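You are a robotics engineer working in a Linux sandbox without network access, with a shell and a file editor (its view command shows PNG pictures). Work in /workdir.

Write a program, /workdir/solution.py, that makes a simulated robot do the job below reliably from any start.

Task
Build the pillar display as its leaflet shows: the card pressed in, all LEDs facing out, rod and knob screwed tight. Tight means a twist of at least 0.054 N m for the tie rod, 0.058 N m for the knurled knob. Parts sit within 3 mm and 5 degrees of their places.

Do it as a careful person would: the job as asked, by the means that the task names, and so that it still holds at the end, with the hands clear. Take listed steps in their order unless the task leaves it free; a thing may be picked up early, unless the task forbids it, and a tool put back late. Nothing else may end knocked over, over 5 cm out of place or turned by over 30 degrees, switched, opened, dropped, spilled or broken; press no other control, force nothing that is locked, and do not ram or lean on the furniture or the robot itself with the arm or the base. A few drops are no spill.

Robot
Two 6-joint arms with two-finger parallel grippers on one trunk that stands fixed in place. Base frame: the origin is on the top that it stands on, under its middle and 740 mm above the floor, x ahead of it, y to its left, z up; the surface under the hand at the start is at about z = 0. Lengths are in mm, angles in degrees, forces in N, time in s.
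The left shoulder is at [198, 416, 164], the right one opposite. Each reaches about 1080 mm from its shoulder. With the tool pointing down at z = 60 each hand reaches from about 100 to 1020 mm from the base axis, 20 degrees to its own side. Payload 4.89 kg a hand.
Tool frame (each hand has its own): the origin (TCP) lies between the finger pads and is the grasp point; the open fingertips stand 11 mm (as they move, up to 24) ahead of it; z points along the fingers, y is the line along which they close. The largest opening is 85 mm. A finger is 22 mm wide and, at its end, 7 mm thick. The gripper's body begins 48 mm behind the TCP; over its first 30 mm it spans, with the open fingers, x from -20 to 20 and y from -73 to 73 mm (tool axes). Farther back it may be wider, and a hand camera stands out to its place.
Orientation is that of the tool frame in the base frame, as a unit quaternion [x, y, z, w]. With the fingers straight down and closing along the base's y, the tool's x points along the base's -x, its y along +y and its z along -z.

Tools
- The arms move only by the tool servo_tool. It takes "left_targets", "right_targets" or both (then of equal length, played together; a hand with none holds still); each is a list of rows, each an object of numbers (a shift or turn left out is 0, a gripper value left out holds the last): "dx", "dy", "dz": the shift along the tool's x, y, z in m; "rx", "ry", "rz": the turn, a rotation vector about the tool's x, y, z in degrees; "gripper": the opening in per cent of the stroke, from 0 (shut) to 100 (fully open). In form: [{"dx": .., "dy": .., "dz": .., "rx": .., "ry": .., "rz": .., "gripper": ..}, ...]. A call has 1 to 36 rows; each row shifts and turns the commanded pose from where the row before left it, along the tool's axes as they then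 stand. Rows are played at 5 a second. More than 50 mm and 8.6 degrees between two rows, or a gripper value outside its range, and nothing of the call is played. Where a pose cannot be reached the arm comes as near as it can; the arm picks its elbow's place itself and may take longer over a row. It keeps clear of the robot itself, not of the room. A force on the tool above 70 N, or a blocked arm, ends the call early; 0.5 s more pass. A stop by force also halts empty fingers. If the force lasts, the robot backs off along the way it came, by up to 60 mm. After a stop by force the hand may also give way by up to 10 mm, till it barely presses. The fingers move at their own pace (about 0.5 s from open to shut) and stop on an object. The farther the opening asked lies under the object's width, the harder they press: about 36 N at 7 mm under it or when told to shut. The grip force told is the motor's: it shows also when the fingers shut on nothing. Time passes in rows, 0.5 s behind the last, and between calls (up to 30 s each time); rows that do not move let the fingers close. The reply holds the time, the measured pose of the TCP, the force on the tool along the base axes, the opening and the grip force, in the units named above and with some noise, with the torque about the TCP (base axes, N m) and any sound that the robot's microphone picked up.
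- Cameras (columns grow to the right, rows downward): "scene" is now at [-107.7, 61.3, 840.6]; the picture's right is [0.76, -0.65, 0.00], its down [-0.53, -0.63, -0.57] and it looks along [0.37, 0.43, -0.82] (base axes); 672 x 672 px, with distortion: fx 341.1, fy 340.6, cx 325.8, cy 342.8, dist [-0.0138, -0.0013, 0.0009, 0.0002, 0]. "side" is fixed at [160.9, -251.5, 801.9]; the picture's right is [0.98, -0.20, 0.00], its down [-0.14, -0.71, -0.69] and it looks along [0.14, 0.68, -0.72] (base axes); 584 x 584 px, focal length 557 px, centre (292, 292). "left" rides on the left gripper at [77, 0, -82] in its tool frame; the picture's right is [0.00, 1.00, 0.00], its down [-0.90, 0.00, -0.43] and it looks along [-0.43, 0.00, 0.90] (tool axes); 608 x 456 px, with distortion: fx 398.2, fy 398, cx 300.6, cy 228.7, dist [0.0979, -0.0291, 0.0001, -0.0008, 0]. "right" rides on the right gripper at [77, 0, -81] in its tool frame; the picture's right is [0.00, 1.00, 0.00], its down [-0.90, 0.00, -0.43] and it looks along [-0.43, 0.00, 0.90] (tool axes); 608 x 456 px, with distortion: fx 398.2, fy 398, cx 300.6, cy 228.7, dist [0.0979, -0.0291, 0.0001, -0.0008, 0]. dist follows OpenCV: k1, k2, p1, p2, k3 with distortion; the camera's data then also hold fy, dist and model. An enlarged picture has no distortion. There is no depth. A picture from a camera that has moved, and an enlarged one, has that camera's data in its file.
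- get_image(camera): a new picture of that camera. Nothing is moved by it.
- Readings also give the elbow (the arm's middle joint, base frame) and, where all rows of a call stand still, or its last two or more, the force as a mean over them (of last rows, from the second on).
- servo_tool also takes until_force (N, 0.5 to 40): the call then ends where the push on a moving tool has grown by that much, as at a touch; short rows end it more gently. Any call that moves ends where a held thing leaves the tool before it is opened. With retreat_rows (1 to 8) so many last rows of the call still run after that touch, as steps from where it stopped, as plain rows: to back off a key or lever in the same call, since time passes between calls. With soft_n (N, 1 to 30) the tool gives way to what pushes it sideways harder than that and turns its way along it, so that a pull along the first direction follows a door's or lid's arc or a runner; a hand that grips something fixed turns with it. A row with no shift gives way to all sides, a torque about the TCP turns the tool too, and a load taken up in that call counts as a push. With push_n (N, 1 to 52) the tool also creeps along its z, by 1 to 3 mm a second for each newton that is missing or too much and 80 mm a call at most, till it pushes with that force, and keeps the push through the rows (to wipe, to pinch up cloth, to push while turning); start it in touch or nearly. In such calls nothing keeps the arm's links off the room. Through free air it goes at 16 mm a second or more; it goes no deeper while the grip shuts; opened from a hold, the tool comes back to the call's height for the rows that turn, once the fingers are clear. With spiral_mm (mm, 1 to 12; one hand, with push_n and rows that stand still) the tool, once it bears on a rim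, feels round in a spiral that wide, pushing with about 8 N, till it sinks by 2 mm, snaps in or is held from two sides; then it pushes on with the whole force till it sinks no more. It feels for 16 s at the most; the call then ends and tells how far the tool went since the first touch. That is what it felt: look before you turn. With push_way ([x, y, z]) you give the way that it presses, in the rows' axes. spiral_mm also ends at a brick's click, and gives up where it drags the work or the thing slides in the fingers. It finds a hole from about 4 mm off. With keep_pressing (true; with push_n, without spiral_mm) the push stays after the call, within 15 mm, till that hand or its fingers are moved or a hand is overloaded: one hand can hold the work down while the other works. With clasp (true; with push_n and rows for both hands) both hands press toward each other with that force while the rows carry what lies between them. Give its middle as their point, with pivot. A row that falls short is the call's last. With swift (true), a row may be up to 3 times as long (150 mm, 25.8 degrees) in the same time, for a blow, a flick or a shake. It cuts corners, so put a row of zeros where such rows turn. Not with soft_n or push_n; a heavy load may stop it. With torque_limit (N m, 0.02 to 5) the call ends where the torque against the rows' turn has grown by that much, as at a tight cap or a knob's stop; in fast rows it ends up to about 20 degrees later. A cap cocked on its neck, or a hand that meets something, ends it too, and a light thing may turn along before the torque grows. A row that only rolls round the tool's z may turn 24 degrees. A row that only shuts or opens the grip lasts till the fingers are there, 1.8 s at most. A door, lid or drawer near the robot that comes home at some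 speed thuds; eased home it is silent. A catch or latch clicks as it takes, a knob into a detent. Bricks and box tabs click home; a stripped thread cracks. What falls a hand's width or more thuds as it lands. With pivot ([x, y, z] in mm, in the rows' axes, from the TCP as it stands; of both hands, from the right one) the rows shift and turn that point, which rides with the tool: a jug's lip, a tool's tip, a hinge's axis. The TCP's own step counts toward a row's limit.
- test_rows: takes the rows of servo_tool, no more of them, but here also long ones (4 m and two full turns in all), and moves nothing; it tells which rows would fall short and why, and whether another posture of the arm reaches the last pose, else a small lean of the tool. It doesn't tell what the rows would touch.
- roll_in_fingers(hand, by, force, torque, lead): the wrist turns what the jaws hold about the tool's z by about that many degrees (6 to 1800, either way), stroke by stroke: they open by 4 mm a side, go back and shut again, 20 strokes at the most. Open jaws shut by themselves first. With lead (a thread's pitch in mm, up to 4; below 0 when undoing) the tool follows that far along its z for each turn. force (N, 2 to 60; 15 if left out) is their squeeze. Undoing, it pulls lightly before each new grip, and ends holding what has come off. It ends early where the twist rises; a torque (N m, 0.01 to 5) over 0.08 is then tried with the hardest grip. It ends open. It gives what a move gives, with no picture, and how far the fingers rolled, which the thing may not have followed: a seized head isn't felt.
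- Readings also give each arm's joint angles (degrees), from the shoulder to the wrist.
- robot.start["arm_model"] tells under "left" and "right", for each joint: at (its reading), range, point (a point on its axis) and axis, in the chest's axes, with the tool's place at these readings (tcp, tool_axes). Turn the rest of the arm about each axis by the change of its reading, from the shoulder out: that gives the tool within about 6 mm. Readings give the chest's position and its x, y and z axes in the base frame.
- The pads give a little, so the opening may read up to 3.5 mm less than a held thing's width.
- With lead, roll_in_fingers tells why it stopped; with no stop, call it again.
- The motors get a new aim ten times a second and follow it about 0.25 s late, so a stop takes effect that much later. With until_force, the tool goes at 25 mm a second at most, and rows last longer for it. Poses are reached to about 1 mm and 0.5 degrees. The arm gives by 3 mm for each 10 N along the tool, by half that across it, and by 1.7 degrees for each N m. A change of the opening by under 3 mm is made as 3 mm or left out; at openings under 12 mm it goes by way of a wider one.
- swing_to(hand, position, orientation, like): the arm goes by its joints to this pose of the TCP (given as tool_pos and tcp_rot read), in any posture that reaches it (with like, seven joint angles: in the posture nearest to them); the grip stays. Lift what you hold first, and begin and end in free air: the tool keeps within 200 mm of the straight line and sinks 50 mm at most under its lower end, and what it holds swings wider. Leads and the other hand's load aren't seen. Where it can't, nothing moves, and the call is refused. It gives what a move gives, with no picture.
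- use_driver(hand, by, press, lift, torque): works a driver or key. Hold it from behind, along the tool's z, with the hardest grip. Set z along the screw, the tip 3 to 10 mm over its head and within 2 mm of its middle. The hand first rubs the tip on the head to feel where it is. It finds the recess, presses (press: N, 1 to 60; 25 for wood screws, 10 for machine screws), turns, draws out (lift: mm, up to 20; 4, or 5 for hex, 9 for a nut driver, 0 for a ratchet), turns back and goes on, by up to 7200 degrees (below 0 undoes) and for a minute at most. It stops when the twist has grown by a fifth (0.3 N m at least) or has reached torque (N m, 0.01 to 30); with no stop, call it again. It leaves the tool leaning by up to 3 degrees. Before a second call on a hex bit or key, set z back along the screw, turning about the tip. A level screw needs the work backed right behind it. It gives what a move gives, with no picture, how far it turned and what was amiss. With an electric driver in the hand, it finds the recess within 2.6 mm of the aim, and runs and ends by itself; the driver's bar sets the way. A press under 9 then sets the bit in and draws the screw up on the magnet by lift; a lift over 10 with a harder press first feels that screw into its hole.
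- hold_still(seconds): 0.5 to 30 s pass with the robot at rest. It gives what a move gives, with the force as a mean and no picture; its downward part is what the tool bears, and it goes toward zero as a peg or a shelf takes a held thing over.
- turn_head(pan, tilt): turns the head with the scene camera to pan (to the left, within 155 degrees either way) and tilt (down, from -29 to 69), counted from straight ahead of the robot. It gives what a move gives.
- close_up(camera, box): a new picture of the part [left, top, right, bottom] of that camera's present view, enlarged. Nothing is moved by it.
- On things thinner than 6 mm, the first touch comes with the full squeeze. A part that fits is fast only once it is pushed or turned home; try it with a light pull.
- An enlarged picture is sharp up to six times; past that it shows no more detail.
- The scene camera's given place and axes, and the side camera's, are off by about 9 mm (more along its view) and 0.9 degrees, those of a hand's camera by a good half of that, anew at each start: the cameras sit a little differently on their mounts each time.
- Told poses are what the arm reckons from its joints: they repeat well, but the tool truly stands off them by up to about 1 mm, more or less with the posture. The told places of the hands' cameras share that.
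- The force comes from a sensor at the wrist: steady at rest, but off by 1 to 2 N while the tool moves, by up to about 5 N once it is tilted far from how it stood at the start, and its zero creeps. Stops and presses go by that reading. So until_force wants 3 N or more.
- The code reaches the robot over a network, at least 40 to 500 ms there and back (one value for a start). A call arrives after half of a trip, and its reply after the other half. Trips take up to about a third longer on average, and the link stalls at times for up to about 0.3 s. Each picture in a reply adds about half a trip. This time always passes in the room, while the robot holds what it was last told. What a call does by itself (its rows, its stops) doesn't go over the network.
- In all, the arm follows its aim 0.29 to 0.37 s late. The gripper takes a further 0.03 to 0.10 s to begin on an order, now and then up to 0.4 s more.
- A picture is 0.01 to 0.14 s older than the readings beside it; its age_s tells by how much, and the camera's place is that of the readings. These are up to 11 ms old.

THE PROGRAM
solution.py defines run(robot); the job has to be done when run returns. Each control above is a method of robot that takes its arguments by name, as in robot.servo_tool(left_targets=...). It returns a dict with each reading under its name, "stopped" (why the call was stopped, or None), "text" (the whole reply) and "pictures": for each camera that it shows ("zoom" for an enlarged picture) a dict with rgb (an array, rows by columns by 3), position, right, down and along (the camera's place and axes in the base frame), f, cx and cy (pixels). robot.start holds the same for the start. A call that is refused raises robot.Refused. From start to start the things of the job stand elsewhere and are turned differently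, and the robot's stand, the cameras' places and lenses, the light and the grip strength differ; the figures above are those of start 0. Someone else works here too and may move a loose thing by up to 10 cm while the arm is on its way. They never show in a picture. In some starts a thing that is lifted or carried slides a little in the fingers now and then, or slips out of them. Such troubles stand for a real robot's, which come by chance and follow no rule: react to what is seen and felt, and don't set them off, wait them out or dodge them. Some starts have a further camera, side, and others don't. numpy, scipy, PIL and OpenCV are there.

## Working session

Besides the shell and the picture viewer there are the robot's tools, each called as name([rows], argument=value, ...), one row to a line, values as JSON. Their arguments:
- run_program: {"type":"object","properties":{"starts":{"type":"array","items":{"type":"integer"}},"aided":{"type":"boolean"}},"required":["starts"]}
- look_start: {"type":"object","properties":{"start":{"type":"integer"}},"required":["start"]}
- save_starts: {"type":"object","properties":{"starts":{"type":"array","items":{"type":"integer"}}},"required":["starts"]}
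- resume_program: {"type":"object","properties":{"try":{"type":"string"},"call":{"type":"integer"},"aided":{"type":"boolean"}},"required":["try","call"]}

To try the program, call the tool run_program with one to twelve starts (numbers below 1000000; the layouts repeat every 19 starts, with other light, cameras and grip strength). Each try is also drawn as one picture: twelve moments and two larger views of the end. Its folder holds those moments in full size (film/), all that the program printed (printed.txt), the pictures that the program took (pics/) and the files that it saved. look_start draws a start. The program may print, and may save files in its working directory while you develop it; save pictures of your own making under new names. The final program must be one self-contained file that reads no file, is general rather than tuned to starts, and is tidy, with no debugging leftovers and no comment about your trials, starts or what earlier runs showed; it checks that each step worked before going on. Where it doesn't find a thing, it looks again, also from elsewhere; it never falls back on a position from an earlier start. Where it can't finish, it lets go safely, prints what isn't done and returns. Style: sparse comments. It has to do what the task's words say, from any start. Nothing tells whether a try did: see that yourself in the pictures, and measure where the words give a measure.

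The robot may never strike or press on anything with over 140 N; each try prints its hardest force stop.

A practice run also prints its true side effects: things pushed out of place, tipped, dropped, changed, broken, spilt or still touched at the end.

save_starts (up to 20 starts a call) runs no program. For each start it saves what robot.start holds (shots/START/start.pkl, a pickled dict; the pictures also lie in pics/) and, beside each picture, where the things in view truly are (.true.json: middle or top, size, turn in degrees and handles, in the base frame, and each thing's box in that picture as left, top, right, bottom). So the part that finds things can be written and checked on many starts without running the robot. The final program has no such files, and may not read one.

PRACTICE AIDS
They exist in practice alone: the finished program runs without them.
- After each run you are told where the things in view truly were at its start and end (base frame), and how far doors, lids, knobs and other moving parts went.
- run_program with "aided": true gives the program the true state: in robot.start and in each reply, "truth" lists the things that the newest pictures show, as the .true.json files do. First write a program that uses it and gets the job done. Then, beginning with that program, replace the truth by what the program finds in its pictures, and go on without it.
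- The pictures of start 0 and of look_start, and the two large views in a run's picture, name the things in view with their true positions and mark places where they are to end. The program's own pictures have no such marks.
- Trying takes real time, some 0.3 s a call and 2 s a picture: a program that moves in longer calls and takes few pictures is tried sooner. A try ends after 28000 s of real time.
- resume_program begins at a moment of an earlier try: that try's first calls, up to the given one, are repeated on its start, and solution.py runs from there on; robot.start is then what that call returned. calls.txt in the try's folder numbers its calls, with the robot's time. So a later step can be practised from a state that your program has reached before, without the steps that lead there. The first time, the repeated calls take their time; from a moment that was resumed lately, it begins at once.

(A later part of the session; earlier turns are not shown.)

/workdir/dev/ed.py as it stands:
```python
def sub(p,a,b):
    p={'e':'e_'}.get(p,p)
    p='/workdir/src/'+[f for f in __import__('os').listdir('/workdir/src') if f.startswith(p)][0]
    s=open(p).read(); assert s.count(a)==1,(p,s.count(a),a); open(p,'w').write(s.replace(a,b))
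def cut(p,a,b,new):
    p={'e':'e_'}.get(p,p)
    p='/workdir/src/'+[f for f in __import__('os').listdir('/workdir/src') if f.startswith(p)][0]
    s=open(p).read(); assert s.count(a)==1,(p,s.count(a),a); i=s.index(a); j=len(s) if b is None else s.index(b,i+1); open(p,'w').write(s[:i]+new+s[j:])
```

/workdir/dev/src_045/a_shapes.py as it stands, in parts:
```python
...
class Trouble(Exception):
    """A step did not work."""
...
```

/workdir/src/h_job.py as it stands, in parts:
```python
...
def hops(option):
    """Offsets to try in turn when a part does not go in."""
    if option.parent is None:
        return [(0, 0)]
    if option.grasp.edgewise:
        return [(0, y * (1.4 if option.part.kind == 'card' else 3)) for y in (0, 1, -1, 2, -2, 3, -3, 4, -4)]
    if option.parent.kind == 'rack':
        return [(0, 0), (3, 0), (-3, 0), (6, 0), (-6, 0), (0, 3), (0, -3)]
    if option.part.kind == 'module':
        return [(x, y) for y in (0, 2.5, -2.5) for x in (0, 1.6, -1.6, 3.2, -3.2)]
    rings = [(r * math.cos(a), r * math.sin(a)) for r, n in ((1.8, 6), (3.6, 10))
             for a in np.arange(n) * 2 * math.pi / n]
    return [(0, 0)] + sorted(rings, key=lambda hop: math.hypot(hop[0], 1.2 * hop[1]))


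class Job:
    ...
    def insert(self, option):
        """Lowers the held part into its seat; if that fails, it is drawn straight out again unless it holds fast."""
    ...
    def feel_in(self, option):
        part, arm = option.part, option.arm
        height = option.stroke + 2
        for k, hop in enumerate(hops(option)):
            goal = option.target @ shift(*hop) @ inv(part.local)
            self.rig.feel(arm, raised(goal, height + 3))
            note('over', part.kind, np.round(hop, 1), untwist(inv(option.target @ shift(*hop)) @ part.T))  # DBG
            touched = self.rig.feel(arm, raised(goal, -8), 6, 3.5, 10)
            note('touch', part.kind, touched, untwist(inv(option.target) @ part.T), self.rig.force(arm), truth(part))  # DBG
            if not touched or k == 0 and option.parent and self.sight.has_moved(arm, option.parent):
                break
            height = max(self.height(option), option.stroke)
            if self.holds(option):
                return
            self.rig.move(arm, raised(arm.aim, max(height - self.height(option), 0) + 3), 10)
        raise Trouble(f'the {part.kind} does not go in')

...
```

```bash
cd /workdir && export OMP_NUM_THREADS=1 OPENBLAS_NUM_THREADS=1 && (timeout 560 python3 dev/full.py 0 1 1 > /tmp/f0.txt 2>&1 &) ; grep -v " spot \| cal \| orient " runs/045_start71/log.txt | awk '$1>790 && $1<1640' | cut -c1-150 | awk '/ over module/{next} / touch module/{n++; if(n>2)next} /choose|trouble/{n=0} {print}'
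```

```text
792 hand post 1 [ 0.   -0.21 -0.36 -0.01  0.    0.  ] TRUE [-0.2  0.2 -0.2] tilt 0 n=102 s=0.00 [0. 0. 0. 0. 0. 0.] #63
801 look base 0.71 n=633 s=0.73 [ 0.09 -0.08  0.13  0.    0.   -0.02] #64
801 hand post 1 [ 0.   -0.07  0.04 -0.02  0.    0.  ] TRUE [-0.1  0.3  0.2] tilt 0 n=102 s=0.00 [0. 0. 0. 0. 0. 0.] #65
807 over post [0 0] [-0.27  0.17 25.51  0.09  0.24  0.07]
809 touch post True [ 0.    1.03  0.11  0.41 -0.09  0.07] [ 0.2 -0.4  1.2] TRUE [21.6 -0.3 58.2] tilt 0
809 there base n=441 s=0.72 [ 0.12  0.02  0.51 -0.03  0.04 -0.11] #66
813 seated post TRUE [0.4 0.4 0.4] tilt 0 n=121 s=0.93 [ 0.05  0.6   0.34 -0.17 -0.04  0.05] #67
813 choose module left 4.5 base [  0. -38.  34.] 13 22
819 look rack 0.69 n=70 s=0.70 [-0.83 -2.55  0.38  0.    0.    0.58] #68
832 pin module 1.00 [-1.22 -0.35 -0.05 -0.03  0.23 -0.18] TRUE [-0.1 -0.1 -0.3] tilt 0 n=145 s=0.69 [-1.12 -0.34 -0.05 -0.03  0.23 -0.18] #69
832 pin module -0.86 [ -0.87   0.48  -0.09   0.14  -0.66 179.98] TRUE [ 0.3  0.5 -0.3] tilt 0 n=157 s=0.52 [ 0.84 -0.3  -0.09 -0.42 -0.09 -0.02] #70
838 seize module False 12.8 [-0.24  0.19 -0.12  0.27 -0.01 -0.24] [-2.32 -0.56  1.23]
841 hand module 1 [ 0.34 -0.    0.71  0.   -0.22  0.  ] TRUE [ 0.2  0.7 -1.1] tilt 0 n=146 s=0.00 [0. 0. 0. 0. 0. 0.] #71
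846 look base 0.62 n=673 s=0.70 [-0.16 -0.21  0.15  0.    0.   -0.08] #72
846 hand module 1 [-0.12 -0.   -0.31 -0.    0.24 -0.  ] TRUE [ 0.3  0.7 -0.6] tilt 0 n=148 s=0.00 [0. 0. 0. 0. 0. 0.] #73
861 touch module True [ 0.2  -0.23  0.4  -0.18  0.16  0.14] [-2.3 -0.4  1.5] TRUE [ -0.2  22.4 156.5] tilt 0
861 there base n=371 s=0.81 [-0.33 -0.    0.19 -0.19  0.1  -0.04] #74
864 seated module TRUE [ 0.9 -0.1 -0.1] tilt 0 n=59 s=0.71 [-0.28  0.49  0.44 -0.06 -0.06  0.8 ] #75
864 choose module left 5.4 base [38. -0. 34.] 13 22
870 look rack 0.74 n=83 s=0.78 [ 0.16 -0.08  0.13  0.    0.   -0.02] #76
875 pin module 0.98 [-0.49 -0.19  0.08 -0.03  0.35 -0.15] TRUE [-0.4  0.3 -0.2] tilt 0 n=145 s=0.73 [-0.35 -0.18  0.08 -0.03  0.35 -0.15] #77
875 pin module -0.88 [ -2.45   0.23  -0.    -0.07  -0.35 179.85] TRUE [-1.9 -0.2 -0.1] tilt 0 n=157 s=0.55 [ 2.47 -0.14 -0.   -0.22  0.05 -0.15] #78
882 seize module False 13.1 [ 0.19  0.25  0.44 -0.14  0.01  0.09] [-2.34 -0.43  0.88]
884 hand module 1 [-0.16 -0.    0.6  -0.   -0.07  0.  ] TRUE [-0.2  0.1 -0.2] tilt 0 n=148 s=0.00 [0. 0. 0. 0. 0. 0.] #79
889 look base 0.64 n=611 s=0.71 [ 0.5  -0.31  0.39  0.    0.   -0.01] #80
889 hand module 1 [ 0.58  0.   -0.89 -0.   -0.42 -0.  ] TRUE [-0.4  0.1  0.2] tilt 0 n=148 s=0.00 [0. 0. 0. 0. 0. 0.] #81
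904 touch module True [ 0.01 -0.67 -0.72  0.03 -0.39  0.01] [ 0.1 -0.2  1.6] TRUE [-36.9  37.8   0.6] tilt 0
904 there base n=141 s=0.94 [ 0.1   0.48  0.03  0.22 -0.18  0.06] #82
908 seated module TRUE [-0.4  0.1 -0.4] tilt 0 n=59 s=0.86 [-0.72 -0.16  0.34 -0.01 -0.12  0.46] #83
908 choose module left 7.1 base [ 0. 38. 34.] 13 16
910 INJECT mover rack [41. 60.] 23
914 look rack 0.27 n=62 s=0.29 [ 5.24  5.97 -0.28  0.    0.   -0.49] #84
916 locate rack [246. -50.] 1.70 #85
916 trouble the rack has to be looked at again
916 choose module left 7.1 base [ 0. 38. 34.] 13 16
920 look rack 0.64 n=86 s=0.70 [ 0.   -0.16  0.44  0.    0.    0.06] #86
925 pin module 0.92 [ 0.1   0.09  0.04 -0.02  0.16 -0.15] TRUE [-0.4 -0.2 -0.5] tilt 0 n=145 s=0.71 [ 0.17  0.09  0.04 -0.02  0.16 -0.15] #87
925 pin module -0.77 [ -2.2    0.44  -0.07  -0.02  -0.3  179.85] TRUE [-2.1  0.3 -0.4] tilt 0 n=156 s=0.59 [ 2.2  -0.36 -0.07 -0.19  0.01 -0.15] #88
931 seize module False 12.8 [ 0.69 -0.04  0.17 -0.19 -0.19 -0.07] [-1.77 -0.48  0.91]
934 hand module 1 [-0.08  0.    0.51 -0.   -0.08  0.  ] TRUE [ 0.3  0.2 -0.8] tilt 0 n=142 s=0.00 [0. 0. 0. 0. 0. 0.] #89
942 look base 0.68 n=539 s=0.68 [0.31 0.93 0.36 0.   0.   0.02] #90
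942 hand module 1 [-0.22  0.    0.16 -0.    0.08  0.  ] TRUE [ 0.7  0.6 -1.3] tilt 0 n=142 s=0.00 [0. 0. 0. 0. 0. 0.] #91
957 touch module True [ 0.4  -0.44  0.89 -0.15  0.12  0.05] [ 1.3 -0.4  0.5] TRUE [-37.6  39.1  -1.2] tilt 0
957 there base n=157 s=0.89 [-0.09  0.03  0.2   0.19 -0.22  0.05] #92
960 seated module TRUE [ 0.8  0.7 -0.4] tilt 0 n=64 s=0.50 [ 0.4   0.2   0.42  0.01 -0.06  0.04] #93
960 choose module left 9.1 base [-38.   0.  34.] 13 22
969 look rack 0.65 n=89 s=0.71 [ 0.06  0.14 -0.12  0.    0.    0.01] #94
974 pin module 1.11 [ 1.06  0.72  0.04  0.31 -0.18 -0.03] TRUE [-0.3 -0.   0.1] tilt 0 n=114 s=0.75 [ 0.98  0.59  0.04  0.31 -0.18 -0.03] #95
974 pin module -0.96 [  -0.55    1.62   -0.03   -0.04    1.21 -179.95] TRUE [-1.1  0.5  0.2] tilt 0 n=114 s=0.63 [ 0.54 -1.3  -0.03 -0.77 -0.02  0.04]
980 seize module False 13.1 [ 0.38  0.47 -0.26  0.21 -0.02 -0.08] [ 1.59 -0.12 -0.07]
983 hand module 1 [ 0.83 -0.01  0.6  -0.   -0.29  0.  ] TRUE [-1.   0.2 -1.1] tilt 0 n=99 s=0.00 [0. 0. 0. 0. 0. 0.] #97
991 look base 0.62 n=478 s=0.62 [-0.55  0.09  0.45  0.    0.    0.23] #98
991 hand module 1 [-4.65 -0.   -3.67 -0.    2.18 -0.  ] TRUE [ 3.3  0.3 -1.4] tilt 1 n=97 s=0.00 [0. 0. 0. 0. 0. 0.] #99
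994 hand module 2 [-4.66 -0.   -3.64 -0.    2.17 -0.  ] TRUE [ 3.3  0.5 -1.3] tilt 1 n=97 s=0.00 [0. 0. 0. 0. 0. 0.] #100
1004 touch module True [ -0.06  -0.3  119.96  -0.23  -0.21   0.14] [-0.4 -0.6  0.9] TRUE [  0.9 -21.1  77.5] tilt 1
1004 there base n=272 s=0.75 [ 0.4   0.64 -0.03  0.24 -0.31  0.08] #101
1010 touch module True [  1.4    0.66 120.34   0.15   0.14  -0.39] [-0.8 -1.   1.2] TRUE [ 0.6  0.6 -1.8] tilt 4
1088 trouble the module does not go in
1090 look base 0.66 n=471 s=0.66 [ 0.08 -0.01  0.32  0.    0.    0.  ] #102
1090 hand module 1 [-0.61  0.    0.44  0.    0.21 -0.  ] TRUE [ 2.9  0.8 -1.1] tilt 4 n=105 s=0.00 [0. 0. 0. 0. 0. 0.] #103
1098 touch module True [  0.11   0.24 120.46   0.13  -0.23   0.19] [-0.9 -0.7  0.9] TRUE [  2.6 -21.   36.3] tilt 4
1098 there base n=273 s=0.78 [ 0.38  0.55  0.23  0.15 -0.26 -0.08] #104
1104 touch module True [  1.17  -0.59 120.65  -0.3    0.12  -0.31] [-0.7 -0.9  0.6] TRUE [ 1.8  1.3 -2. ] tilt 4
1183 trouble the module does not go in
1185 look base 0.70 n=475 s=0.67 [-0.18 -0.01  0.58  0.    0.   -0.03] #105
1185 hand module 1 [-0.17 -0.    0.16 -0.    0.04  0.  ] TRUE [ 3.4  1.1 -2.2] tilt 5 n=107 s=0.00 [0. 0. 0. 0. 0. 0.] #106
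1193 touch module True [  0.14   0.32 120.26   0.13  -0.19   0.22] [-0.9 -0.7  0.1] TRUE [  3.5 -21.   35.2] tilt 5
1193 there base n=271 s=0.76 [ 0.8   0.63 -0.15  0.17 -0.36  0.03] #107
1199 touch module True [  1.17  -0.73 120.29  -0.32   0.27  -0.4 ] [-0.8 -0.6  0.4] TRUE [ 2.7  1.6 -1.8] tilt 5
1279 trouble the module does not go in
1281 look base 0.73 n=550 s=0.71 [-0.06 -0.39 -0.16  0.    0.    0.03] #108
1281 hand module 1 [-0.46 -0.    0.34 -0.    0.16 -0.  ] TRUE [ 4.7  0.9 -1.6] tilt 5 n=107 s=0.00 [0. 0. 0. 0. 0. 0.] #109
1290 touch module True [  0.13  -0.18 120.98   0.01  -0.26   0.21] [-0.8 -0.5  0.6] TRUE [44.8 22.9 36. ] tilt 5
1290 there base n=274 s=0.77 [ 0.41  1.02  0.55  0.26 -0.25  0.02] #110
1296 touch module True [  1.77   0.5  121.53  -0.06   0.31  -0.24] [-0.8 -0.5  0.9] TRUE [ 2.6 -0.4 -2.4] tilt 5
1374 trouble the module does not go in
1382 look rack 0.92 n=69 s=0.95 [ 0.64  0.25  0.32  0.    0.   -0.04] #111
1382 hand module 1 [-1.04 -0.    0.81 -0.    0.29 -0.  ] TRUE [ 4.9  0.1 -3.1] tilt 5 n=108 s=0.00 [0. 0. 0. 0. 0. 0.] #112
1390 touch module True [-0.74 -0.69 23.75 -0.23  0.14 -0.05] [1.2 0.2 0.1] TRUE [  3.2 -21.6  33.9] tilt 5
1390 there rack n=41 s=0.91 [0.13 0.03 0.04 0.04 0.   0.02] #113
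1396 touch module True [ 3.55 -0.61 23.94 -0.14 -0.22 -0.01] [ 0.2 -0.3  0.2] TRUE [ 1.5  0.7 -3.3] tilt 6
1430 trouble the module does not go in
1437 hand module 1 [-0.32 -0.01  0.28 -0.    0.11 -0.  ] TRUE [ 5.2  0.1 -2.5] tilt 6 n=107 s=0.00 [0. 0. 0. 0. 0. 0.] #114
1445 touch module True [ 0.04 -0.48  5.94  0.    0.25 -0.  ] [0.  0.  0.6] TRUE [ 4.7  0.6 25.1] tilt 6
1449 seated module TRUE [12.1  0.1  0. ] tilt 0 n=123 s=0.55 [ 0.03  0.26 -0.67 -0.04 -0.51  0.7 ] #115
1466 follow base 0.65 [ 0.78  1.98  0.33  0.    0.   -0.35]
1466 far module [382. 321.] 0.54 0.51 0.51 #116
1490 near module 0.39 TRUE [ 0.  -0.2  0.8] tilt 0 #117
1490 found module None True 0 [394.14 321.35   0.79   0.13  -0.12   0.93] TRUE [-0.  -0.2 -0.8] tilt 0
1490 choose module left 7.6 base [-38.   0.  34.] 13 16
1505 pin2 module 0.28 [-0.04  0.28 -0.74  0.07  0.   -0.26] TRUE [-0.  -0.2 -0.8] tilt 0 n=175 s=0.63 [-0.19  0.04  0.21  0.    0.    0.  ] #118
1511 seize module False 13.1 [ 0.05  0.09  0.02 -0.27  0.2   0.2 ] [-0.96 -0.95  0.37]
1514 hand module 1 [ 0.18  0.   -0.19 -0.   -0.2  -0.  ] TRUE [0.8 0.  0.2] tilt 0 n=142 s=0.00 [0. 0. 0. 0. 0. 0.] #119
1522 look base 0.83 n=464 s=0.80 [-0.65 -1.57  0.19  0.    0.    0.37] #120
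1522 hand module 1 [-2.1  -0.01 -4.95 -0.    1.06  0.  ] TRUE [ 1.5  0.7 -2.2] tilt 2 n=140 s=0.00 [0. 0. 0. 0. 0. 0.] #121
1526 hand module 2 [-2.29 -0.01 -4.85 -0.    1.09  0.  ] TRUE [ 1.8  0.3 -2.6] tilt 2 n=140 s=0.00 [0. 0. 0. 0. 0. 0.] #122
1542 touch module True [-0.56 -0.32  2.39 -0.03 -0.05 -0.16] [ 1.5 -0.1  0.6] TRUE [-36.2  37.7  -2.5] tilt 0
1542 there base n=188 s=0.71 [-0.65 -0.43  0.19 -0.26  0.3   0.29] #123
1546 seated module TRUE [ 0.1  0.2 -0.2] tilt 0 n=64 s=0.51 [-0.47 -0.    0.86  0.04 -0.2   0.3 ] #124
1546 choose cap left 1.4 base [  0.   0. 148.] 34 14
1558 look cap 0.85 n=162 s=0.89 [ 5.3  -3.45  0.53  0.    0.    0.84] #125
1562 pin cap 0.00 [ 0.13  0.08 -0.23  0.12 -0.05 -0.05] TRUE [ 0.1 -0.1 -0.3] tilt 0 n=173 s=0.84 [ 0.13  0.08 -0.23  0.12 -0.05 -0.05] #126
1569 seize cap False 34.0 [-0.36 -0.45  0.05 -0.   -0.05  0.  ] [-1.53 -0.42  0.57]
1572 hand cap 1 [-0.12 -0.    0.11  0.23  0.15  0.13] TRUE [ 0.4  0.5 -1. ] tilt 0 n=141 s=0.00 [0. 0. 0. 0. 0. 0.] #127
1613 look base 0.84 n=214 s=0.84 [ 0.03 -0.58  0.45  0.    0.   -0.03] #128
1613 hand cap 1 [-0.01  0.   -0.03  0.06 -0.    0.1 ] TRUE [ 0.4  0.3 -0.6] tilt 0 n=141 s=0.00 [0. 0. 0. 0. 0. 0.] #129
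1618 over cap [0 0] [ 0.03 -0.6  40.33  0.1  -0.08  0.19]
1621 touch cap True [-0.72 -0.62 -0.46  0.18 -0.    0.18] [-1.5 -0.4 -1.2] TRUE [  2.2 -22.4  71.6] tilt 0
1621 there base n=79 s=0.72 [-0.11 -0.27  0.04 -0.17 -0.02 -0.18] #130
1625 seated cap TRUE [-0.7 -0.2 -1. ] tilt 0 n=150 s=0.86 [-0.68 -0.63 -0.95  0.13 -0.06  0.2 ] #131
1625 choose knob left 5.4 base [  0.   0. 174.] 28 0
1632 look knob 0.88 n=128 s=0.90 [ 0.99 12.81  0.    0.    0.    0.  ] #132
1636 pin knob 0.00 [-0.01  0.14  0.51  0.05 -0.26  0.  ] TRUE [-0.   0.5 -0. ] tilt 0 n=142 s=0.86 [-0.01  0.14  0.51  0.05 -0.26  0.  ] #133
```

```bash
cd /workdir && grep -n "^def \|^class \|    def " src/ee_stray.py src/d_view.py; sed -n '/^def steps_explained/,$p' src/ee_stray.py; cat dev/hand6.py
```

```text
src/ee_stray.py:29:def placed(poses, points):
src/ee_stray.py:33:def segments(view):
src/ee_stray.py:42:def frame_on(a, b):
src/ee_stray.py:50:def hooked(kind, line):
src/ee_stray.py:60:def covered(view, solids, margin=0.0):
src/ee_stray.py:70:def oddness(view, things, screens):
src/ee_stray.py:80:def odd_dark(view, things):
src/ee_stray.py:89:def without_leds(view, point):
src/ee_stray.py:96:def hole_shows(views, T):
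src/ee_stray.py:107:def thread_shows(views, T, screens):
src/ee_stray.py:118:class Hunt:
src/ee_stray.py:121:    def __init__(self, views, part, place, things, screens):
src/ee_stray.py:127:    def distances(self, points):
src/ee_stray.py:130:    def edge_strength(self, points, tangents, blur):
src/ee_stray.py:139:    def lines(self):
src/ee_stray.py:157:    def odd_lines(self, count=50):
src/ee_stray.py:174:    def knob_outline(self, poses, margin):
src/ee_stray.py:189:    def knob_poses(self, count=5):
src/ee_stray.py:191:        def poses_at(spots, yaws):
src/ee_stray.py:212:    def colour_score(self, poses, screens=None):
src/ee_stray.py:225:    def outline_score(self, T):
src/ee_stray.py:237:    def resting(self, poses):
src/ee_stray.py:246:    def likely_poses(self, count=24):
src/ee_stray.py:266:    def fitted(self, T, sigma, stages):
src/ee_stray.py:284:    def settle(self, T, rough=True):
src/ee_stray.py:297:    def candidates(self, seeds):
src/ee_stray.py:303:def steps_explained(match, module, grid):
src/ee_stray.py:308:        def corners(depth, twists):
src/ee_stray.py:324:def pad_frame(arm):
src/ee_stray.py:332:def hanging(views, part, arm):
src/ee_stray.py:368:def swung(view, part, arm):
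src/d_view.py:9:class View:
src/d_view.py:12:    def __init__(self, rgb, f, centre, told, arm=None, screens=(), balls=np.zeros((0, 4))):
src/d_view.py:18:    def smooth(self):
src/d_view.py:22:    def tensor(self, blur):
src/d_view.py:28:    def T(self):
src/d_view.py:31:    def pixels(self, points):
src/d_view.py:35:    def project(self, points):
src/d_view.py:38:    def rays(self, uv):
src/d_view.py:41:    def inside(self, uv, margin=3):
src/d_view.py:44:    def visible(self, points, screens):
src/d_view.py:58:    def sample(self, image, uv):
src/d_view.py:65:    def strength(self, uv, normals, blur):
src/d_view.py:72:    def colour(self, points):
src/d_view.py:76:def edges_of(thing, eye):
src/d_view.py:94:class Match:
src/d_view.py:100:    def __init__(self, view, things, frame, others=(), along=None):
src/d_view.py:124:    def T(self):
src/d_view.py:128:    def change(self):
src/d_view.py:132:    def pixels(self, x, points=None):
src/d_view.py:135:    def normals(self):
src/d_view.py:139:    def search(self, reach, step=1.2):
src/d_view.py:157:    def find_edges(self, reach):
src/d_view.py:174:    def errors(self, uv):
src/d_view.py:177:    def refine(self, sigma, reaches=(1.8, 1.0, 0.6)):
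src/d_view.py:181:    def support(self, thing=None):
src/d_view.py:186:    def weaker_support(self):
src/d_view.py:191:def refine(matches, sigma, reaches=(1.8, 1.0, 0.6)):
src/d_view.py:200:        def residuals(v):
def steps_explained(match, module, grid):
    """For each twist, how well the corners of a module seen edge-on account for the steps along its three layers."""
    view, score = match.view, 0
    rows = np.arange(3, len(view.rgb) - 3, 0.5)
    for (low, high), weight in zip(module.shape.boxes, (0.2, 0.1, 0.1)):
        def corners(depth, twists):
            points = lattice((low[0], high[0]), (low[1] + depth * (high - low)[1],), (high[2], low[2]))
            return np.array([match.pixels(x + match.x, apply(inv(match.frame) @ module.T, points)) for x in twists])
        at = corners(0.5, np.r_[grid, np.zeros((1, 6))])[..., 1]
        first, last = at.min(1, keepdims=True), at.max(1, keepdims=True)
        shown = (at == first) | (at == last) | (True, False, True, False)
        lines = [corners(depth, [0])[0][shown[-1]] for depth in (0.3, 0.5, 0.7)]
        uv = np.array([np.c_[np.interp(rows, *line[line[:, 1].argsort()].T[::-1]), rows] for line in lines])
        colour = np.log(view.sample(view.smooth, uv).mean(0) + 15)
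        step = np.pad(ramp(norm(colour[8:] - colour[:-8]), 0.1, 0.6), 4)
        near = np.interp(at, rows, cv2.dilate(step[None], np.ones((1, 21)))[0], 0, 0)
        plain = (rows > first) & (rows < last) & ((np.abs(rows - at[..., None]) > 12) | ~shown[..., None]).all(1)
        score += weight * ((near * shown).sum(1) - 1.3 * (plain * step).max(1))
    return score[:-1]


def pad_frame(arm):
    """An upright frame between the pads, with y along the line on which they close."""
    frame = arm.T @ shift(z=PAD)
    frame[:3, 0] = unit(np.cross(frame[:3, 1], UP))
    frame[:3, 2] = np.cross(frame[:3, 0], frame[:3, 1])
    return frame


def hanging(views, part, arm):
    """The pose of a held part that best fits the pictures, if it may have slid down and swung between the pads."""
    before, frame = part.T, pad_frame(arm)
    tips = apply(arm.T, lattice((-11, 11), (0,), (fingertip(arm.opening),)))
    least, most = -5, part.corners()[:, 2].max() - tips[:, 2].min()
    if part.kind == 'rod':
        least, most = (most - 36, most) if arm.opening < 9 else (least, most - 33)
    firm, found = abs(arm.opening - arm.gripped) < 0.8, []
    tall = part.shape.height > 100 or part.kind == 'card' and arm.opening < 30  # else a swing does not show
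    grid = np.array([(0, 0, z, 0, 0.4 * a, 0) for z in np.arange(-3, 3, 0.5) for a in range(-25 * tall, 25 * tall + 1)])
    for view in views:
        view.told = views[-1].told
    for anchor in np.arange(least, max(most, 1) + 2, 6.0):
        ghost = Thing(part.kind, raised(before, -anchor))
        matches = [m for m in (Match(view, [ghost], frame) for view in views) if len(m.points) >= 5]
        if firm and (part.kind != 'module' or anchor < 8):
            refine(matches, (0, 1, 0, 0.7, 0, 1), (1.2, 0.6))
        else:
            refine(matches, (0, 1, 0, 2, 0, 2), (2.5, 1.2, 0.6))
        slide, swing = np.abs(anchor - grid[:, 2]), np.abs(grid[:, 4])
        score = firm * (0.03 * (slide < 1.1) * (swing < 0.7) - 0.002 * slide)
        score -= 0.02 * swing ** 2 / (2 + slide + arm.slid)
        for m in matches:
            strength = m.view.strength(np.array([m.pixels(x + m.x) for x in grid]), m.normals(), 1.25)
            crossing = np.abs(m.tangents[:, 1]) > 0.7
            fit = strength[:, crossing].sum(1) / (crossing.sum() + 3) + 0.7 * strength[:, ~crossing].mean(1)
            if part.kind == 'module' and arm.opening < 30:
                fit += steps_explained(m, ghost, grid)
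            score += fit / len(matches)
        found += [(score.max(), frame @ twist(grid[score.argmax()]) @ inv(frame) @ ghost.T)] if matches else []
    ghost = Thing(part.kind, max(found, key=lambda f: f[0], default=(0, before))[1])
    matches = [Match(view, [ghost], frame, along=frame[:3, 1]) for view in views]
    refine(matches, (0.4 * tall, 0, 1, 0, 0.5 * tall, 0), (1.2, 0.6))
    return matches[-1].change @ ghost.T


def swung(view, part, arm):
    """The pose of the held cap, which may swing far between the pads."""
    frame, found = pad_frame(arm), []
    for slide, swing in itertools.product((0, 6, 12), sorted(range(-36, 37, 6), key=abs)):
        ghost = Thing(part.kind, frame @ shift(z=-slide) @ turn(y=swing) @ inv(frame) @ part.T)
        for sigma, reaches in ((3, (4, 2.5, 1.2)), (0.5, (1.2, 0.6)))[not found:]:
            match = Match(view, [ghost], frame).refine((sigma, 1, sigma, 0.7, sigma, 1), reaches)
            ghost.local = match.change @ ghost.T
        found.append((match.support() + 0.17 * (not found), ghost.T))
        if found[-1][0] > 0.8:
            break
    return max(found, key=lambda f: f[0])[1]
import sys,re; sys.path.insert(0,'/workdir/dev')
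from lib import *
WIDTH={'module':13.2,'post':14.7,'rod':12.1,'card':6.8,'knob':27.5}
BAD={('044_start100',n) for n in (60,61,97,98)}
def samples(kind,pats=('03[2-9]','04','05')):
    """(run, n, views, part, arm, true pose or middle)"""
    for pat in pats:
      for d in sorted(glob.glob(f'/workdir/runs/{pat}*')):
        run=d.split('/')[-1]
        if not glob.glob(d+'/log.txt'): continue
        L=[l for l in open(d+'/log.txt') if l.split()[1:3]==['hand',kind]]
        for i,l in enumerate(L):
            w=l.split(); n=int(w[-1][1:])
            B=[np.array([float(x) for x in b.split()]) for b in re.findall(r'\[([^\]]*)\]',l)]
            try: v,th,ch,dd=shot(run+'/../'+run,n)
            except Exception as e: continue
            if not ch or not dd.get('extra') or 'opening' not in dd['extra']: continue
            part=ch[0]; arm=v.arm; arm.held=part; arm.opening=dd['extra']['opening']; arm.gripped=dd['extra']['gripped']
            views=[v]
            if w[3]=='2': views=[shot(run+'/../'+run,int(L[i-1].split()[-1][1:]))[0],v]
            if run<'035': part.attach(arm,part.T@inv(twist(B[0])))
            if run<'035': arm.gripped=WIDTH[kind]
            if run=='044_start100' and n in (63,100): continue
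            T=part.T if (run,n) in BAD else part.T@twist(B[0])
            mid=part.shape.bounds.mean(0); true=apply(T,mid+(B[1] if 'TRUE [' in l else 0))
            yield run,n,views,part,arm,T,true,'TRUE [' in l
if __name__=='__main__':
    for kind in sys.argv[1].split(','):
        N=0;t0=time.time()
        for run,n,views,part,arm,T,true,aided in samples(kind,*([sys.argv[2].split(',')] if len(sys.argv)>2 else [])):
            got=hanging(views,part,arm); N+=1
            e=(true-apply(got,part.shape.bounds.mean(0)))@got[:3,:3]
            if max(abs(e[0]),abs(e[2]))>2.5: print(run,n,kind,aided,'got',untwist(inv(part.T)@got),'err',e,'logged',untwist(inv(part.T)@T)[[0,2,4]],flush=True)
        print(kind,N,f'{(time.time()-t0)/max(N,1):.2f}s')
```

```bash
cd /workdir && cat src/d_view.py; sed -n '/^def module/,/^def /p' src/a_shapes.py
```

```text
# ---------------------------------------------------------------- pictures

MOUNT = shift(76.85, 0, -81.6) @ turn(y=-25.4) @ turn(z=90)
HAND_FOCAL, HAND_CENTRE, HAND_SIZE = 398.0, np.array([300.6, 228.7]), np.array([608.0, 456.0])


class View:
    """An undistorted picture with the pose of its camera, and the boxes and balls of the robot that hide things."""

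    def __init__(self, rgb, f, centre, told, arm=None, screens=(), balls=np.zeros((0, 4))):
        self.rgb, self.f, self.centre, self.told = np.asarray(rgb, np.uint8), f, np.array(centre), told
        self.arm, self.screens, self.balls = arm, list(screens), balls

    @property
    @lru_cache(8)
    def smooth(self):
        return cv2.GaussianBlur(np.float32(self.rgb), (0, 0), 0.8)

    @lru_cache(12)
    def tensor(self, blur):
        image = cv2.GaussianBlur(np.log(np.float32(self.rgb) + 15), (0, 0), blur)
        gx, gy = (cv2.Sobel(image, cv2.CV_32F, *d) * blur / 4 for d in ((1, 0), (0, 1)))
        return np.stack([(gx * gx).sum(2), 2 * (gx * gy).sum(2), (gy * gy).sum(2)], -1)

    @property
    def T(self):
        return self.told if self.arm is None else self.told @ self.arm.eye

    def pixels(self, points):
        """The pixels of points given in the camera's frame."""
        return points[..., :2] / np.maximum(points[..., 2:], 1) * self.f + self.centre

    def project(self, points):
        return self.pixels(apply(inv(self.T), points))

    def rays(self, uv):
        return np.concatenate([(uv - self.centre) / self.f, np.ones_like(uv[..., :1])], -1) @ self.T[:3, :3].T

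    def inside(self, uv, margin=3):
        return ((uv >= margin) & (uv < np.array(self.rgb.shape[1::-1]) - 1 - margin)).all(-1)

    def visible(self, points, screens):
        """Which points are in the picture and not hidden by the boxes."""
        eye, seen = self.T[:3, 3], self.inside(self.project(points), 5)
        rays, centres = (points - eye) / norm(points - eye)[:, None], self.balls[:, :3] - eye
        along = np.clip(rays @ centres.T, 0, norm(points - eye)[:, None])
        seen &= (norm(rays[:, None] * along[..., None] - centres) > self.balls[:, 3]).all(1)
        for T, boxes in screens + self.screens:
            p, e = apply(inv(T), points), apply(inv(T), eye)
            ray = (e - p) / norm(e - p)[:, None] + 1e-9
            a, b = ((boxes[:, None, 0] + 0.35 - p) / ray), ((boxes[:, None, 1] - 0.35 - p) / ray)
            enter, leave = np.minimum(a, b).max(-1), np.maximum(a, b).min(-1)
            seen &= ~((enter < leave) & (leave > 0) & (enter < norm(e - p))).any(0)
        return seen

    def sample(self, image, uv):
        uv = np.asarray(uv, np.float32)
        grid = uv.reshape(len(uv), -1, 2)
        values = np.concatenate([cv2.remap(image, part[..., 0], part[..., 1], cv2.INTER_LINEAR)
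                                 for part in np.array_split(grid, len(grid) // 30000 + 1)])
        return values.reshape(uv.shape[:-1] + image.shape[2:])

    def strength(self, uv, normals, blur):
        """How clearly an edge with these normals shows at the pixels, from 0 to 1."""
        xx, xy, yy = np.moveaxis(self.sample(self.tensor(round(4 * blur) / 4), uv), -1, 0)
        nx, ny = np.moveaxis(normals, -1, 0)
        across = np.sqrt(np.maximum(xx * nx * nx + xy * nx * ny + yy * ny * ny, 0))
        return across / (across + 2 * np.sqrt(np.maximum(xx + yy - across ** 2, 0)) + 0.08)

    def colour(self, points):
        return self.sample(self.smooth, self.project(points)) + 4


def edges_of(thing, eye):
    """A thing's edges in its own frame, with the outlines of its round pieces as seen from eye."""
    edges = list(thing.shape.edges)
    e = apply(inv(thing.T), eye)
    bearing, distance = math.atan2(e[1], e[0]), max(math.hypot(e[0], e[1]), 1e-6)
    for r, foot, top in thing.shape.rounds:
        half = math.acos(min(r / distance, 1))
        for z in (foot, top):
            facing = (e[2] > top) if z == top else (e[2] < foot)
            span = math.pi if facing else half
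            angles = bearing + np.linspace(-span, span, 13 if facing else 7)
            rim = np.c_[r * np.cos(angles), r * np.sin(angles), np.full(len(angles), z)]
            edges += list(np.stack([rim[:-1], rim[1:]], 1)) if span > 0.1 else []
        for a in (bearing - half, bearing + half) if half > 0.1 else ():
            edges.append([(r * math.cos(a), r * math.sin(a), z) for z in (foot, top)])
    return np.array(edges, float).reshape(-1, 2, 3)


class Match:
    """Lays the edges of some things, moved together about a frame, over those in a picture.

    With along, only the edges that run that way are used.
    """

    def __init__(self, view, things, frame, others=(), along=None):
        self.view, self.things, self.frame = view, things, frame
        self.x = np.zeros(6)
        points, tangents, owners = [], [], []
        for k, thing in enumerate(things):
            edges = apply(thing.T, edges_of(thing, view.T[:3, 3]))
            lengths = norm(np.diff(view.project(edges), axis=1)[:, 0])
            for (a, b), length in zip(edges, lengths):
                count = min(int(1.1 * math.sqrt(max(length - 2, 0))), 30)
                points += [a + (b - a) * (i + 0.75) / (count + 0.5) for i in range(count)]
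                tangents += [(b - a) / norm(b - a)] * count
                owners += [k] * count
        points, tangents = np.reshape(points, (-1, 3)), np.reshape(tangents, (-1, 3))
        screens = [(t.T, t.shape.screens) for t in things] + [(t.T, t.shape.boxes + [[-1.5], [1.5]]) for t in others]
        seen = view.visible(points, screens)
        if along is not None:
            seen &= np.abs(tangents @ along) > 0.7
        self.owners = np.array(owners, int)[seen]
        self.points = apply(inv(frame), points[seen])
        self.tangents = tangents[seen] @ frame[:3, :3]
        self.fits = np.zeros(len(self.points), bool)
        self.scale = view.f / np.median(norm(points - view.T[:3, 3])) if len(points) else 1.0

    @property
    def T(self):
        return self.frame @ twist(self.x)

    @property
    def change(self):
        """The motion, in the base frame, that takes the things to where they were seen."""
        return self.T @ inv(self.frame)

    def pixels(self, x, points=None):
        return self.view.project(apply(self.frame @ twist(x), self.points if points is None else points))

    def normals(self):
        t = self.pixels(self.x, self.points + 0.1 * self.tangents) - self.pixels(self.x)
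        return t[:, ::-1] * (-1, 1) / np.maximum(norm(t), 1e-9)[:, None]

    def search(self, reach, step=1.2):
        """Tries every twist within reach, on a grid that moves the edges by step at a time."""
        if len(self.points) < 5:
            return self
        grid, moves, uv = [], [], self.pixels(self.x)
        step = max(step * self.scale, 1.5)
        for axis in np.nonzero(reach)[0]:
            moves.append(self.pixels(self.x + np.eye(6)[axis]) - uv)
            count = min(math.ceil(reach[axis] * np.percentile(norm(moves[-1]), 80) / step), 14)
            grid.append(np.linspace(-reach[axis], reach[axis], 2 * count + 1))
        grid = np.array(list(itertools.product(*grid)))
        pick = slice(None, None, len(uv) // 250 + 1)
        tried = uv[pick] + np.einsum('ga,anj->gnj', grid, np.array(moves)[:, pick])
        score = self.view.strength(tried, self.normals()[pick], step / 2).mean(1)
        score *= 1 - 0.04 * ((grid / np.abs(grid).max(0)) ** 2).sum(1)
        self.x[np.nonzero(reach)[0]] += grid[score.argmax()]
        return self

    def find_edges(self, reach):
        """For each point, the best edge across it within reach (pixels)."""
        uv, n = self.pixels(self.x), self.normals()
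        across, along = np.arange(-math.ceil(reach) - 1.5, math.ceil(reach) + 1.6, 0.5), np.arange(-2, 3)
        grid = uv[:, None, None] + n[:, None, None] * across[:, None, None] \
            + (n[:, ::-1] * (1, -1))[:, None, None] * along[:, None]
        profile = self.view.sample(self.view.smooth, grid).mean(2)
        slope = norm(profile[:, 3:] - profile[:, :-3]) / 1.5
        across = (across[3:] + across[:-3])[1:-1] / 2
        middle = slope[:, 1:-1]
        peaks = (middle >= slope[:, :-2]) & (middle > slope[:, 2:]) & (middle > 1.8)
        score = peaks * middle * np.exp(-0.5 * (across / (0.7 * reach)) ** 2)
        k, rows = score.argmax(1), np.arange(len(uv))
        a, b, c = slope[rows, k], slope[rows, k + 1], slope[rows, k + 2]
        self.targets = uv + n * (across[k] + 0.25 * np.clip((a - c) / (a - 2 * b + c - 1e-9), -1, 1))[:, None]
        self.across, self.found = n, (score.max(1) > 0) & self.view.inside(uv, 4)

    def errors(self, uv):
        return ((uv - self.targets) * self.across).sum(1)

    def refine(self, sigma, reaches=(1.8, 1.0, 0.6)):
        refine([self], sigma, reaches)
        return self

    def support(self, thing=None):
        """The share of the visible edge that the picture bears out."""
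        fits = self.fits if thing is None else self.fits[self.owners == self.things.index(thing)]
        return fits.sum() / (len(fits) + 4)

    def weaker_support(self):
        """The same for the edges along x or those along y, whichever fit worse."""
        return min((self.fits[along].sum() + 3) / (along.sum() + 6) for along in np.abs(self.tangents.T[:2]) > 0.7)


def refine(matches, sigma, reaches=(1.8, 1.0, 0.6)):
    """Least squares over the twist that the matches share; sigma is how far each of its parts is thought to be off."""
    matches, sigma = [m for m in matches if len(m.points) >= 5], np.array(sigma, float)
    free = np.eye(6)[sigma > 0]
    for reach, least in zip(reaches, np.linspace(3, 1.5, len(reaches))):
        spans = [max(reach * m.scale, least) for m in matches]
        for m, span in zip(matches, spans):
            m.find_edges(span)

        def residuals(v):
            e = np.concatenate([4 * m.errors(m.pixels(v @ free))[m.found] / span for m, span in zip(matches, spans)])
            return np.r_[np.sign(e) * np.sqrt(np.log1p(e ** 2) / 3), v / sigma[sigma > 0]]
        if matches and len(free):
            x = least_squares(residuals, free @ matches[0].x, method='lm').x @ free
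            for m in matches:
                m.x = x.copy()
    for m in matches:
        m.fits = m.found & (np.abs(m.errors(m.pixels(m.x))) < max(0.8, m.things[0].shape.rough * m.scale))
```

```bash
cd /workdir && export OMP_NUM_THREADS=1 OPENBLAS_NUM_THREADS=1 && cat /tmp/f0.txt | cut -c1-150 && cat > /tmp/e.py <<'E'
import sys; sys.path.insert(0,'/workdir/dev')
from ed import *
sub('h',"        return [(x, y) for y in (0, 2.5, -2.5) for x in (0, 1.6, -1.6, 3.2, -3.2)]",
"        return [(1.8 * x, 0) for x in (0, 1, -1, 2, -2, 3, -3)] + [(x, y) for x in (0, 1.8, -1.8) for y in (2.5, -2.5)]")
sub('h',"        raise Trouble(f'the {part.kind} does not go in')","        raise (Slid if arm.slid > 2.5 and k else Trouble)(f'the {part.kind} does not go in')")
E
python3 /tmp/e.py; grep -v " spot \| cal \| orient " runs/045_start78/log.txt | cut -c1-190 | awk '$1>150' | head -90
```

```text
L0 ok 15s rows 1308 ['room [0. 0.] [29.  5.]'] cL3 rL1 pL0 pL1 pL1 pL5 mL7 mL7 mL8 mL8 cL1 kL4
L1 ok 11s rows 1311 [] cR3 rR0 pR0 pR1 pR0 pR0 mR5 mR6 mR6 mR6 cR4 kR3
L2 ok 10s rows 1251 [] cR3 rR0 pR1 pR0 pR0 pR1 mR6 mR5 mR6 mR6 cR0 kR4
L3 ok 24s rows 1626 [] cR10 rL1 pL0 pL0 pL1 pL2 mL6 mR6 mR6 mR5 cL0 kR4
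169 follow cap 0.56 [ 8.06 -1.47  0.01  0.    0.   -1.52]
169 follow knob 0.76 [-6.91  1.48  0.    0.    0.    0.  ]
169 far card [357. -66.] 0.56 0.56 0.56 #11
191 near card 0.48 TRUE [ 0.4 -0.4 -0. ] tilt 90 #12
191 found card None True 0 [ 523.96 -189.47   11.46  -87.11  -26.47  -26.28] TRUE [ 0.4 -0.4 -0. ] tilt 90
239 nudge card [-38.3   32.14] [-0.01 -0.03  6.15 -0.11  0.   -0.11] [-37.7  31.6   0. ] [-0.57 -3.68  9.05] 2
240 trouble the card could not be taken where it lay
256 follow cap 0.55 [ 1.77 14.01 -0.    0.    0.    2.23]
256 far card [ 486. -158.] 0.64 0.64 0.64 #13
280 near card 0.47 TRUE [-0.4 -0.5  0.2] tilt 90 #14
280 found card None True 0 [ 508.85 -176.74    3.5   -90.     -0.6     0.6 ] TRUE [-0.4 -0.5  0.2] tilt 90
305 nudge card [-25.   0.] [ 0.05 -0.56  0.18 -0.    0.23 -0.11] [-23.5   0.2  -0.7] [ 2.56 -0.36  6.45] 1
307 trouble the card could not be taken where it lay
324 follow cap 0.85 [ 0.4   4.93 -0.26  0.    0.   -0.18]
324 far card [ 485. -177.] 0.76 0.76 0.75 #15
345 near card 0.62 TRUE [0.4 0.5 0.2] tilt 90 #16
345 found card None True 0 [ 505.65 -175.67    3.5     0.64 -126.99 -126.99] TRUE [0.4 0.5 0.2] tilt 90
370 nudge card [-25.   43.3] [ 0.25 -0.73  0.78  0.23  0.   -0.  ] [-3.3  7.7  2.7] [-1.3  0.5  1.6] 1
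372 trouble the card could not be taken where it lay
388 far card [ 502. -168.] 0.69 0.69 0.69 #17
411 near card 0.58 TRUE [-0.2  0.5  0.1] tilt 90 #18
411 found card None True 0 [ 503.39 -171.55    3.5     0.86  126.89  126.89] TRUE [-0.2  0.5  0.1] tilt 90
434 nudge card [-25.   43.3] [ 0.22  0.19 -2.62 -0.    0.   -0.13] [-5.1 10.8  0. ] [-1.2  1.7  3.6] 1
436 trouble the card could not be taken where it lay
452 far card [ 498. -161.] 0.69 0.68 0.68 #19
476 near card 0.57 TRUE [ 0.2 -0.5  0.1] tilt 90 #20
476 found card None True 0 [ 503.47 -171.57    3.5   -90.      0.54   -0.54] TRUE [ 0.2 -0.5  0.1] tilt 90
499 nudge card [-25.   43.3] [ 0.11  0.04 -1.92 -0.14  0.08 -0.13] [-24.9  44.   -3. ] [-0.85  0.11  0.76] 1
501 trouble the card could not be taken where it lay
523 follow holder 0.87 [-0.57  2.44  0.02  0.    0.    0.19]
523 far card [ 479. -128.] 0.73 0.72 0.72 #21
546 near card 0.60 TRUE [ 0.1 -0.5  0.5] tilt 90 #22
546 found card None True 0 [ 502.14 -170.95    3.5   -89.99    1.14   -1.14] TRUE [ 0.1 -0.5  0.5] tilt 90
571 nudge card [-50.   0.] [ 0.45 -0.6  -2.32 -0.11 -0.03  0.09] [-49.9   0.7  -1.9] [-1.19  0.55  0.8 ] 1
573 trouble the card could not be taken where it lay
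590 far card [ 452. -170.] 0.78 0.78 0.78 #23
611 near card 0.57 TRUE [-0.5 -0.5  0.4] tilt 90 #24
611 found card None True 0 [ 501.79 -170.9     3.5   -90.      1.1    -1.1 ] TRUE [-0.5 -0.5  0.4] tilt 90
637 nudge card [-12.5  -21.65] [ 0.19  0.1  -2.32 -0.14  0.21  0.1 ] [-12.8 -21.5  -2.6] [-0.78  0.3   0.5 ] 1
638 trouble the card could not be taken where it lay
658 far card [ 489. -192.] 0.77 0.76 0.76 #25
677 near card 0.58 TRUE [-0.4 -0.5 -0.5] tilt 90 #26
677 found card None True 0 [ 501.71 -171.01    3.5   -90.      1.09   -1.09] TRUE [-0.4 -0.5 -0.5] tilt 90
701 nudge card [-8.68 49.24] [ 0.34 -0.13 -2.32  0.03 -0.11 -0.13] [-0.4  4.9  0.1] [-1.1  2.8  4.2] 1
702 trouble the card could not be taken where it lay
719 far card [ 501. -166.] 0.69 0.69 0.69 #27
741 near card 0.61 TRUE [ 0.5  0.5 -0.6] tilt 90 #28
741 found card None True 0 [ 501.81 -170.94    3.5     1.51  126.59  126.59] TRUE [ 0.5  0.5 -0.6] tilt 90
767 nudge card [-38.3   32.14] [ 0.37 -0.42 -2.52 -0.11 -0.03  0.2 ] [-38.   32.4  -2.6] [-0.96  0.26  1.67] 1
769 trouble the card could not be taken where it lay
792 far card [ 464. -139.] 0.73 0.72 0.72 #29
814 near card 0.57 TRUE [0.6 0.5 0.3] tilt 90 #30
814 found card None True 0 [ 499.54 -170.79    3.5     2.35  126.2   126.2 ] TRUE [0.6 0.5 0.3] tilt 90
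841 nudge card [-46.98  17.1 ] [-0.08 -0.38 -2.52  0.03 -0.11  0.09] [-47.8  17.4  -2.6] [-0.92 -0.38  1.55] 1
843 trouble the card could not be taken where it lay
860 far card [ 452. -153.] 0.77 0.77 0.77 #31
878 near card 0.59 TRUE [-0.5 -0.5 -0.4] tilt 90 #32
878 found card None True 0 [ 496.56 -170.14    3.5   -89.99    1.43   -1.43] TRUE [-0.5 -0.5 -0.4] tilt 90
902 nudge card [-25.   0.] [-0.26  0.04 -2.32 -0.14  0.08 -0.02] [-24.6   0.2  -0.3] [-0.18 -0.42  6.92] 1
903 trouble the card could not be taken where it lay
920 far card [ 472. -170.] 0.80 0.80 0.80 #33
939 near card 0.61 TRUE [ 0.5  0.5 -0.3] tilt 90 #34
939 found card None True 0 [ 495.53 -170.2     3.5     2.02  126.35  126.35] TRUE [ 0.5  0.5 -0.3] tilt 90
968 nudge card [-46.98 -17.1 ] [-0.52 -0.19 -1.42 -0.11 -0.11  0.  ] [-46.5 -16.8  -2.5] [-0.75  0.29  1.71] 1
970 trouble the card could not be taken where it lay
988 far card [ 449. -187.] 0.81 0.80 0.80 #35
1008 near card 0.56 TRUE [-0.4 -0.5 -0.2] tilt 90 #36
1008 found card None True 0 [ 495.58 -170.29    3.5   -89.99    1.31   -1.31] TRUE [-0.4 -0.5 -0.2] tilt 90
1038 nudge card [-14.76  83.71] [-0.26 -0.27 -2.52 -0.14  0.08 -0.02] [-0.8  4.6 -0.1] [-3.1  2.7  6.1] 1
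1040 trouble the card could not be taken where it lay
1056 far card [ 495. -166.] 0.71 0.71 0.71 #37
1079 near card 0.55 TRUE [-0.6 -0.5 -0.6] tilt 90 #38
1101 follow holder 0.89 [ 0.87 -1.81  0.01  0.    0.    0.1 ]
1101 follow rack 0.81 [-0.85 -2.42 -0.8   0.    0.   -0.03]
1101 far card [370. 105.] 0.56 0.56 0.55 #39
1125 near card 0.58 TRUE [-0.3 -0.5 -0.5] tilt 90 #40
1125 found card None True 0 [ 495.45 -169.97    3.5   -89.99    1.36   -1.36] TRUE [-0.3 -0.5 -0.5] tilt 90
1153 nudge card [-14.76  83.71] [-0.08 -0.17 -2.62 -0.2   0.3  -0.13] [-3.  15.7 -0.3] [-3.4  1.4  6. ] 1
1155 trouble the card could not be taken where it lay
1171 follow rack 0.72 [0.43 2.   0.42 0.   0.   0.02]
1171 far card [ 492. -154.] 0.72 0.72 0.72 #41
1194 near card 0.56 TRUE [ 0.6  0.5 -0.2] tilt 90 #42
1215 follow rack 0.73 [-0.47 -1.96 -0.41  0.    0.   -0.07]
1215 far card [368. 105.] 0.55 0.53 0.53 #43
1238 near card 0.60 TRUE [ 0.4  0.5 -0.1] tilt 90 #44
1238 found card None True 0 [ 495.61 -169.41    3.5     1.78  126.47  126.47] TRUE [ 0.4  0.5 -0.1] tilt 90
1265 nudge card [-14.76  83.71] [ 0.21 -0.09 -1.92 -0.25  0.05 -0.13] [-2.3 12.5  0.2] [-1.3  1.5  3.6] 1
1266 trouble the card could not be taken where it lay
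1283 far card [ 493. -157.] 0.70 0.70 0.70 #45
1304 near card 0.58 TRUE [ 0.5  0.5 -0.4] tilt 90 #46
```

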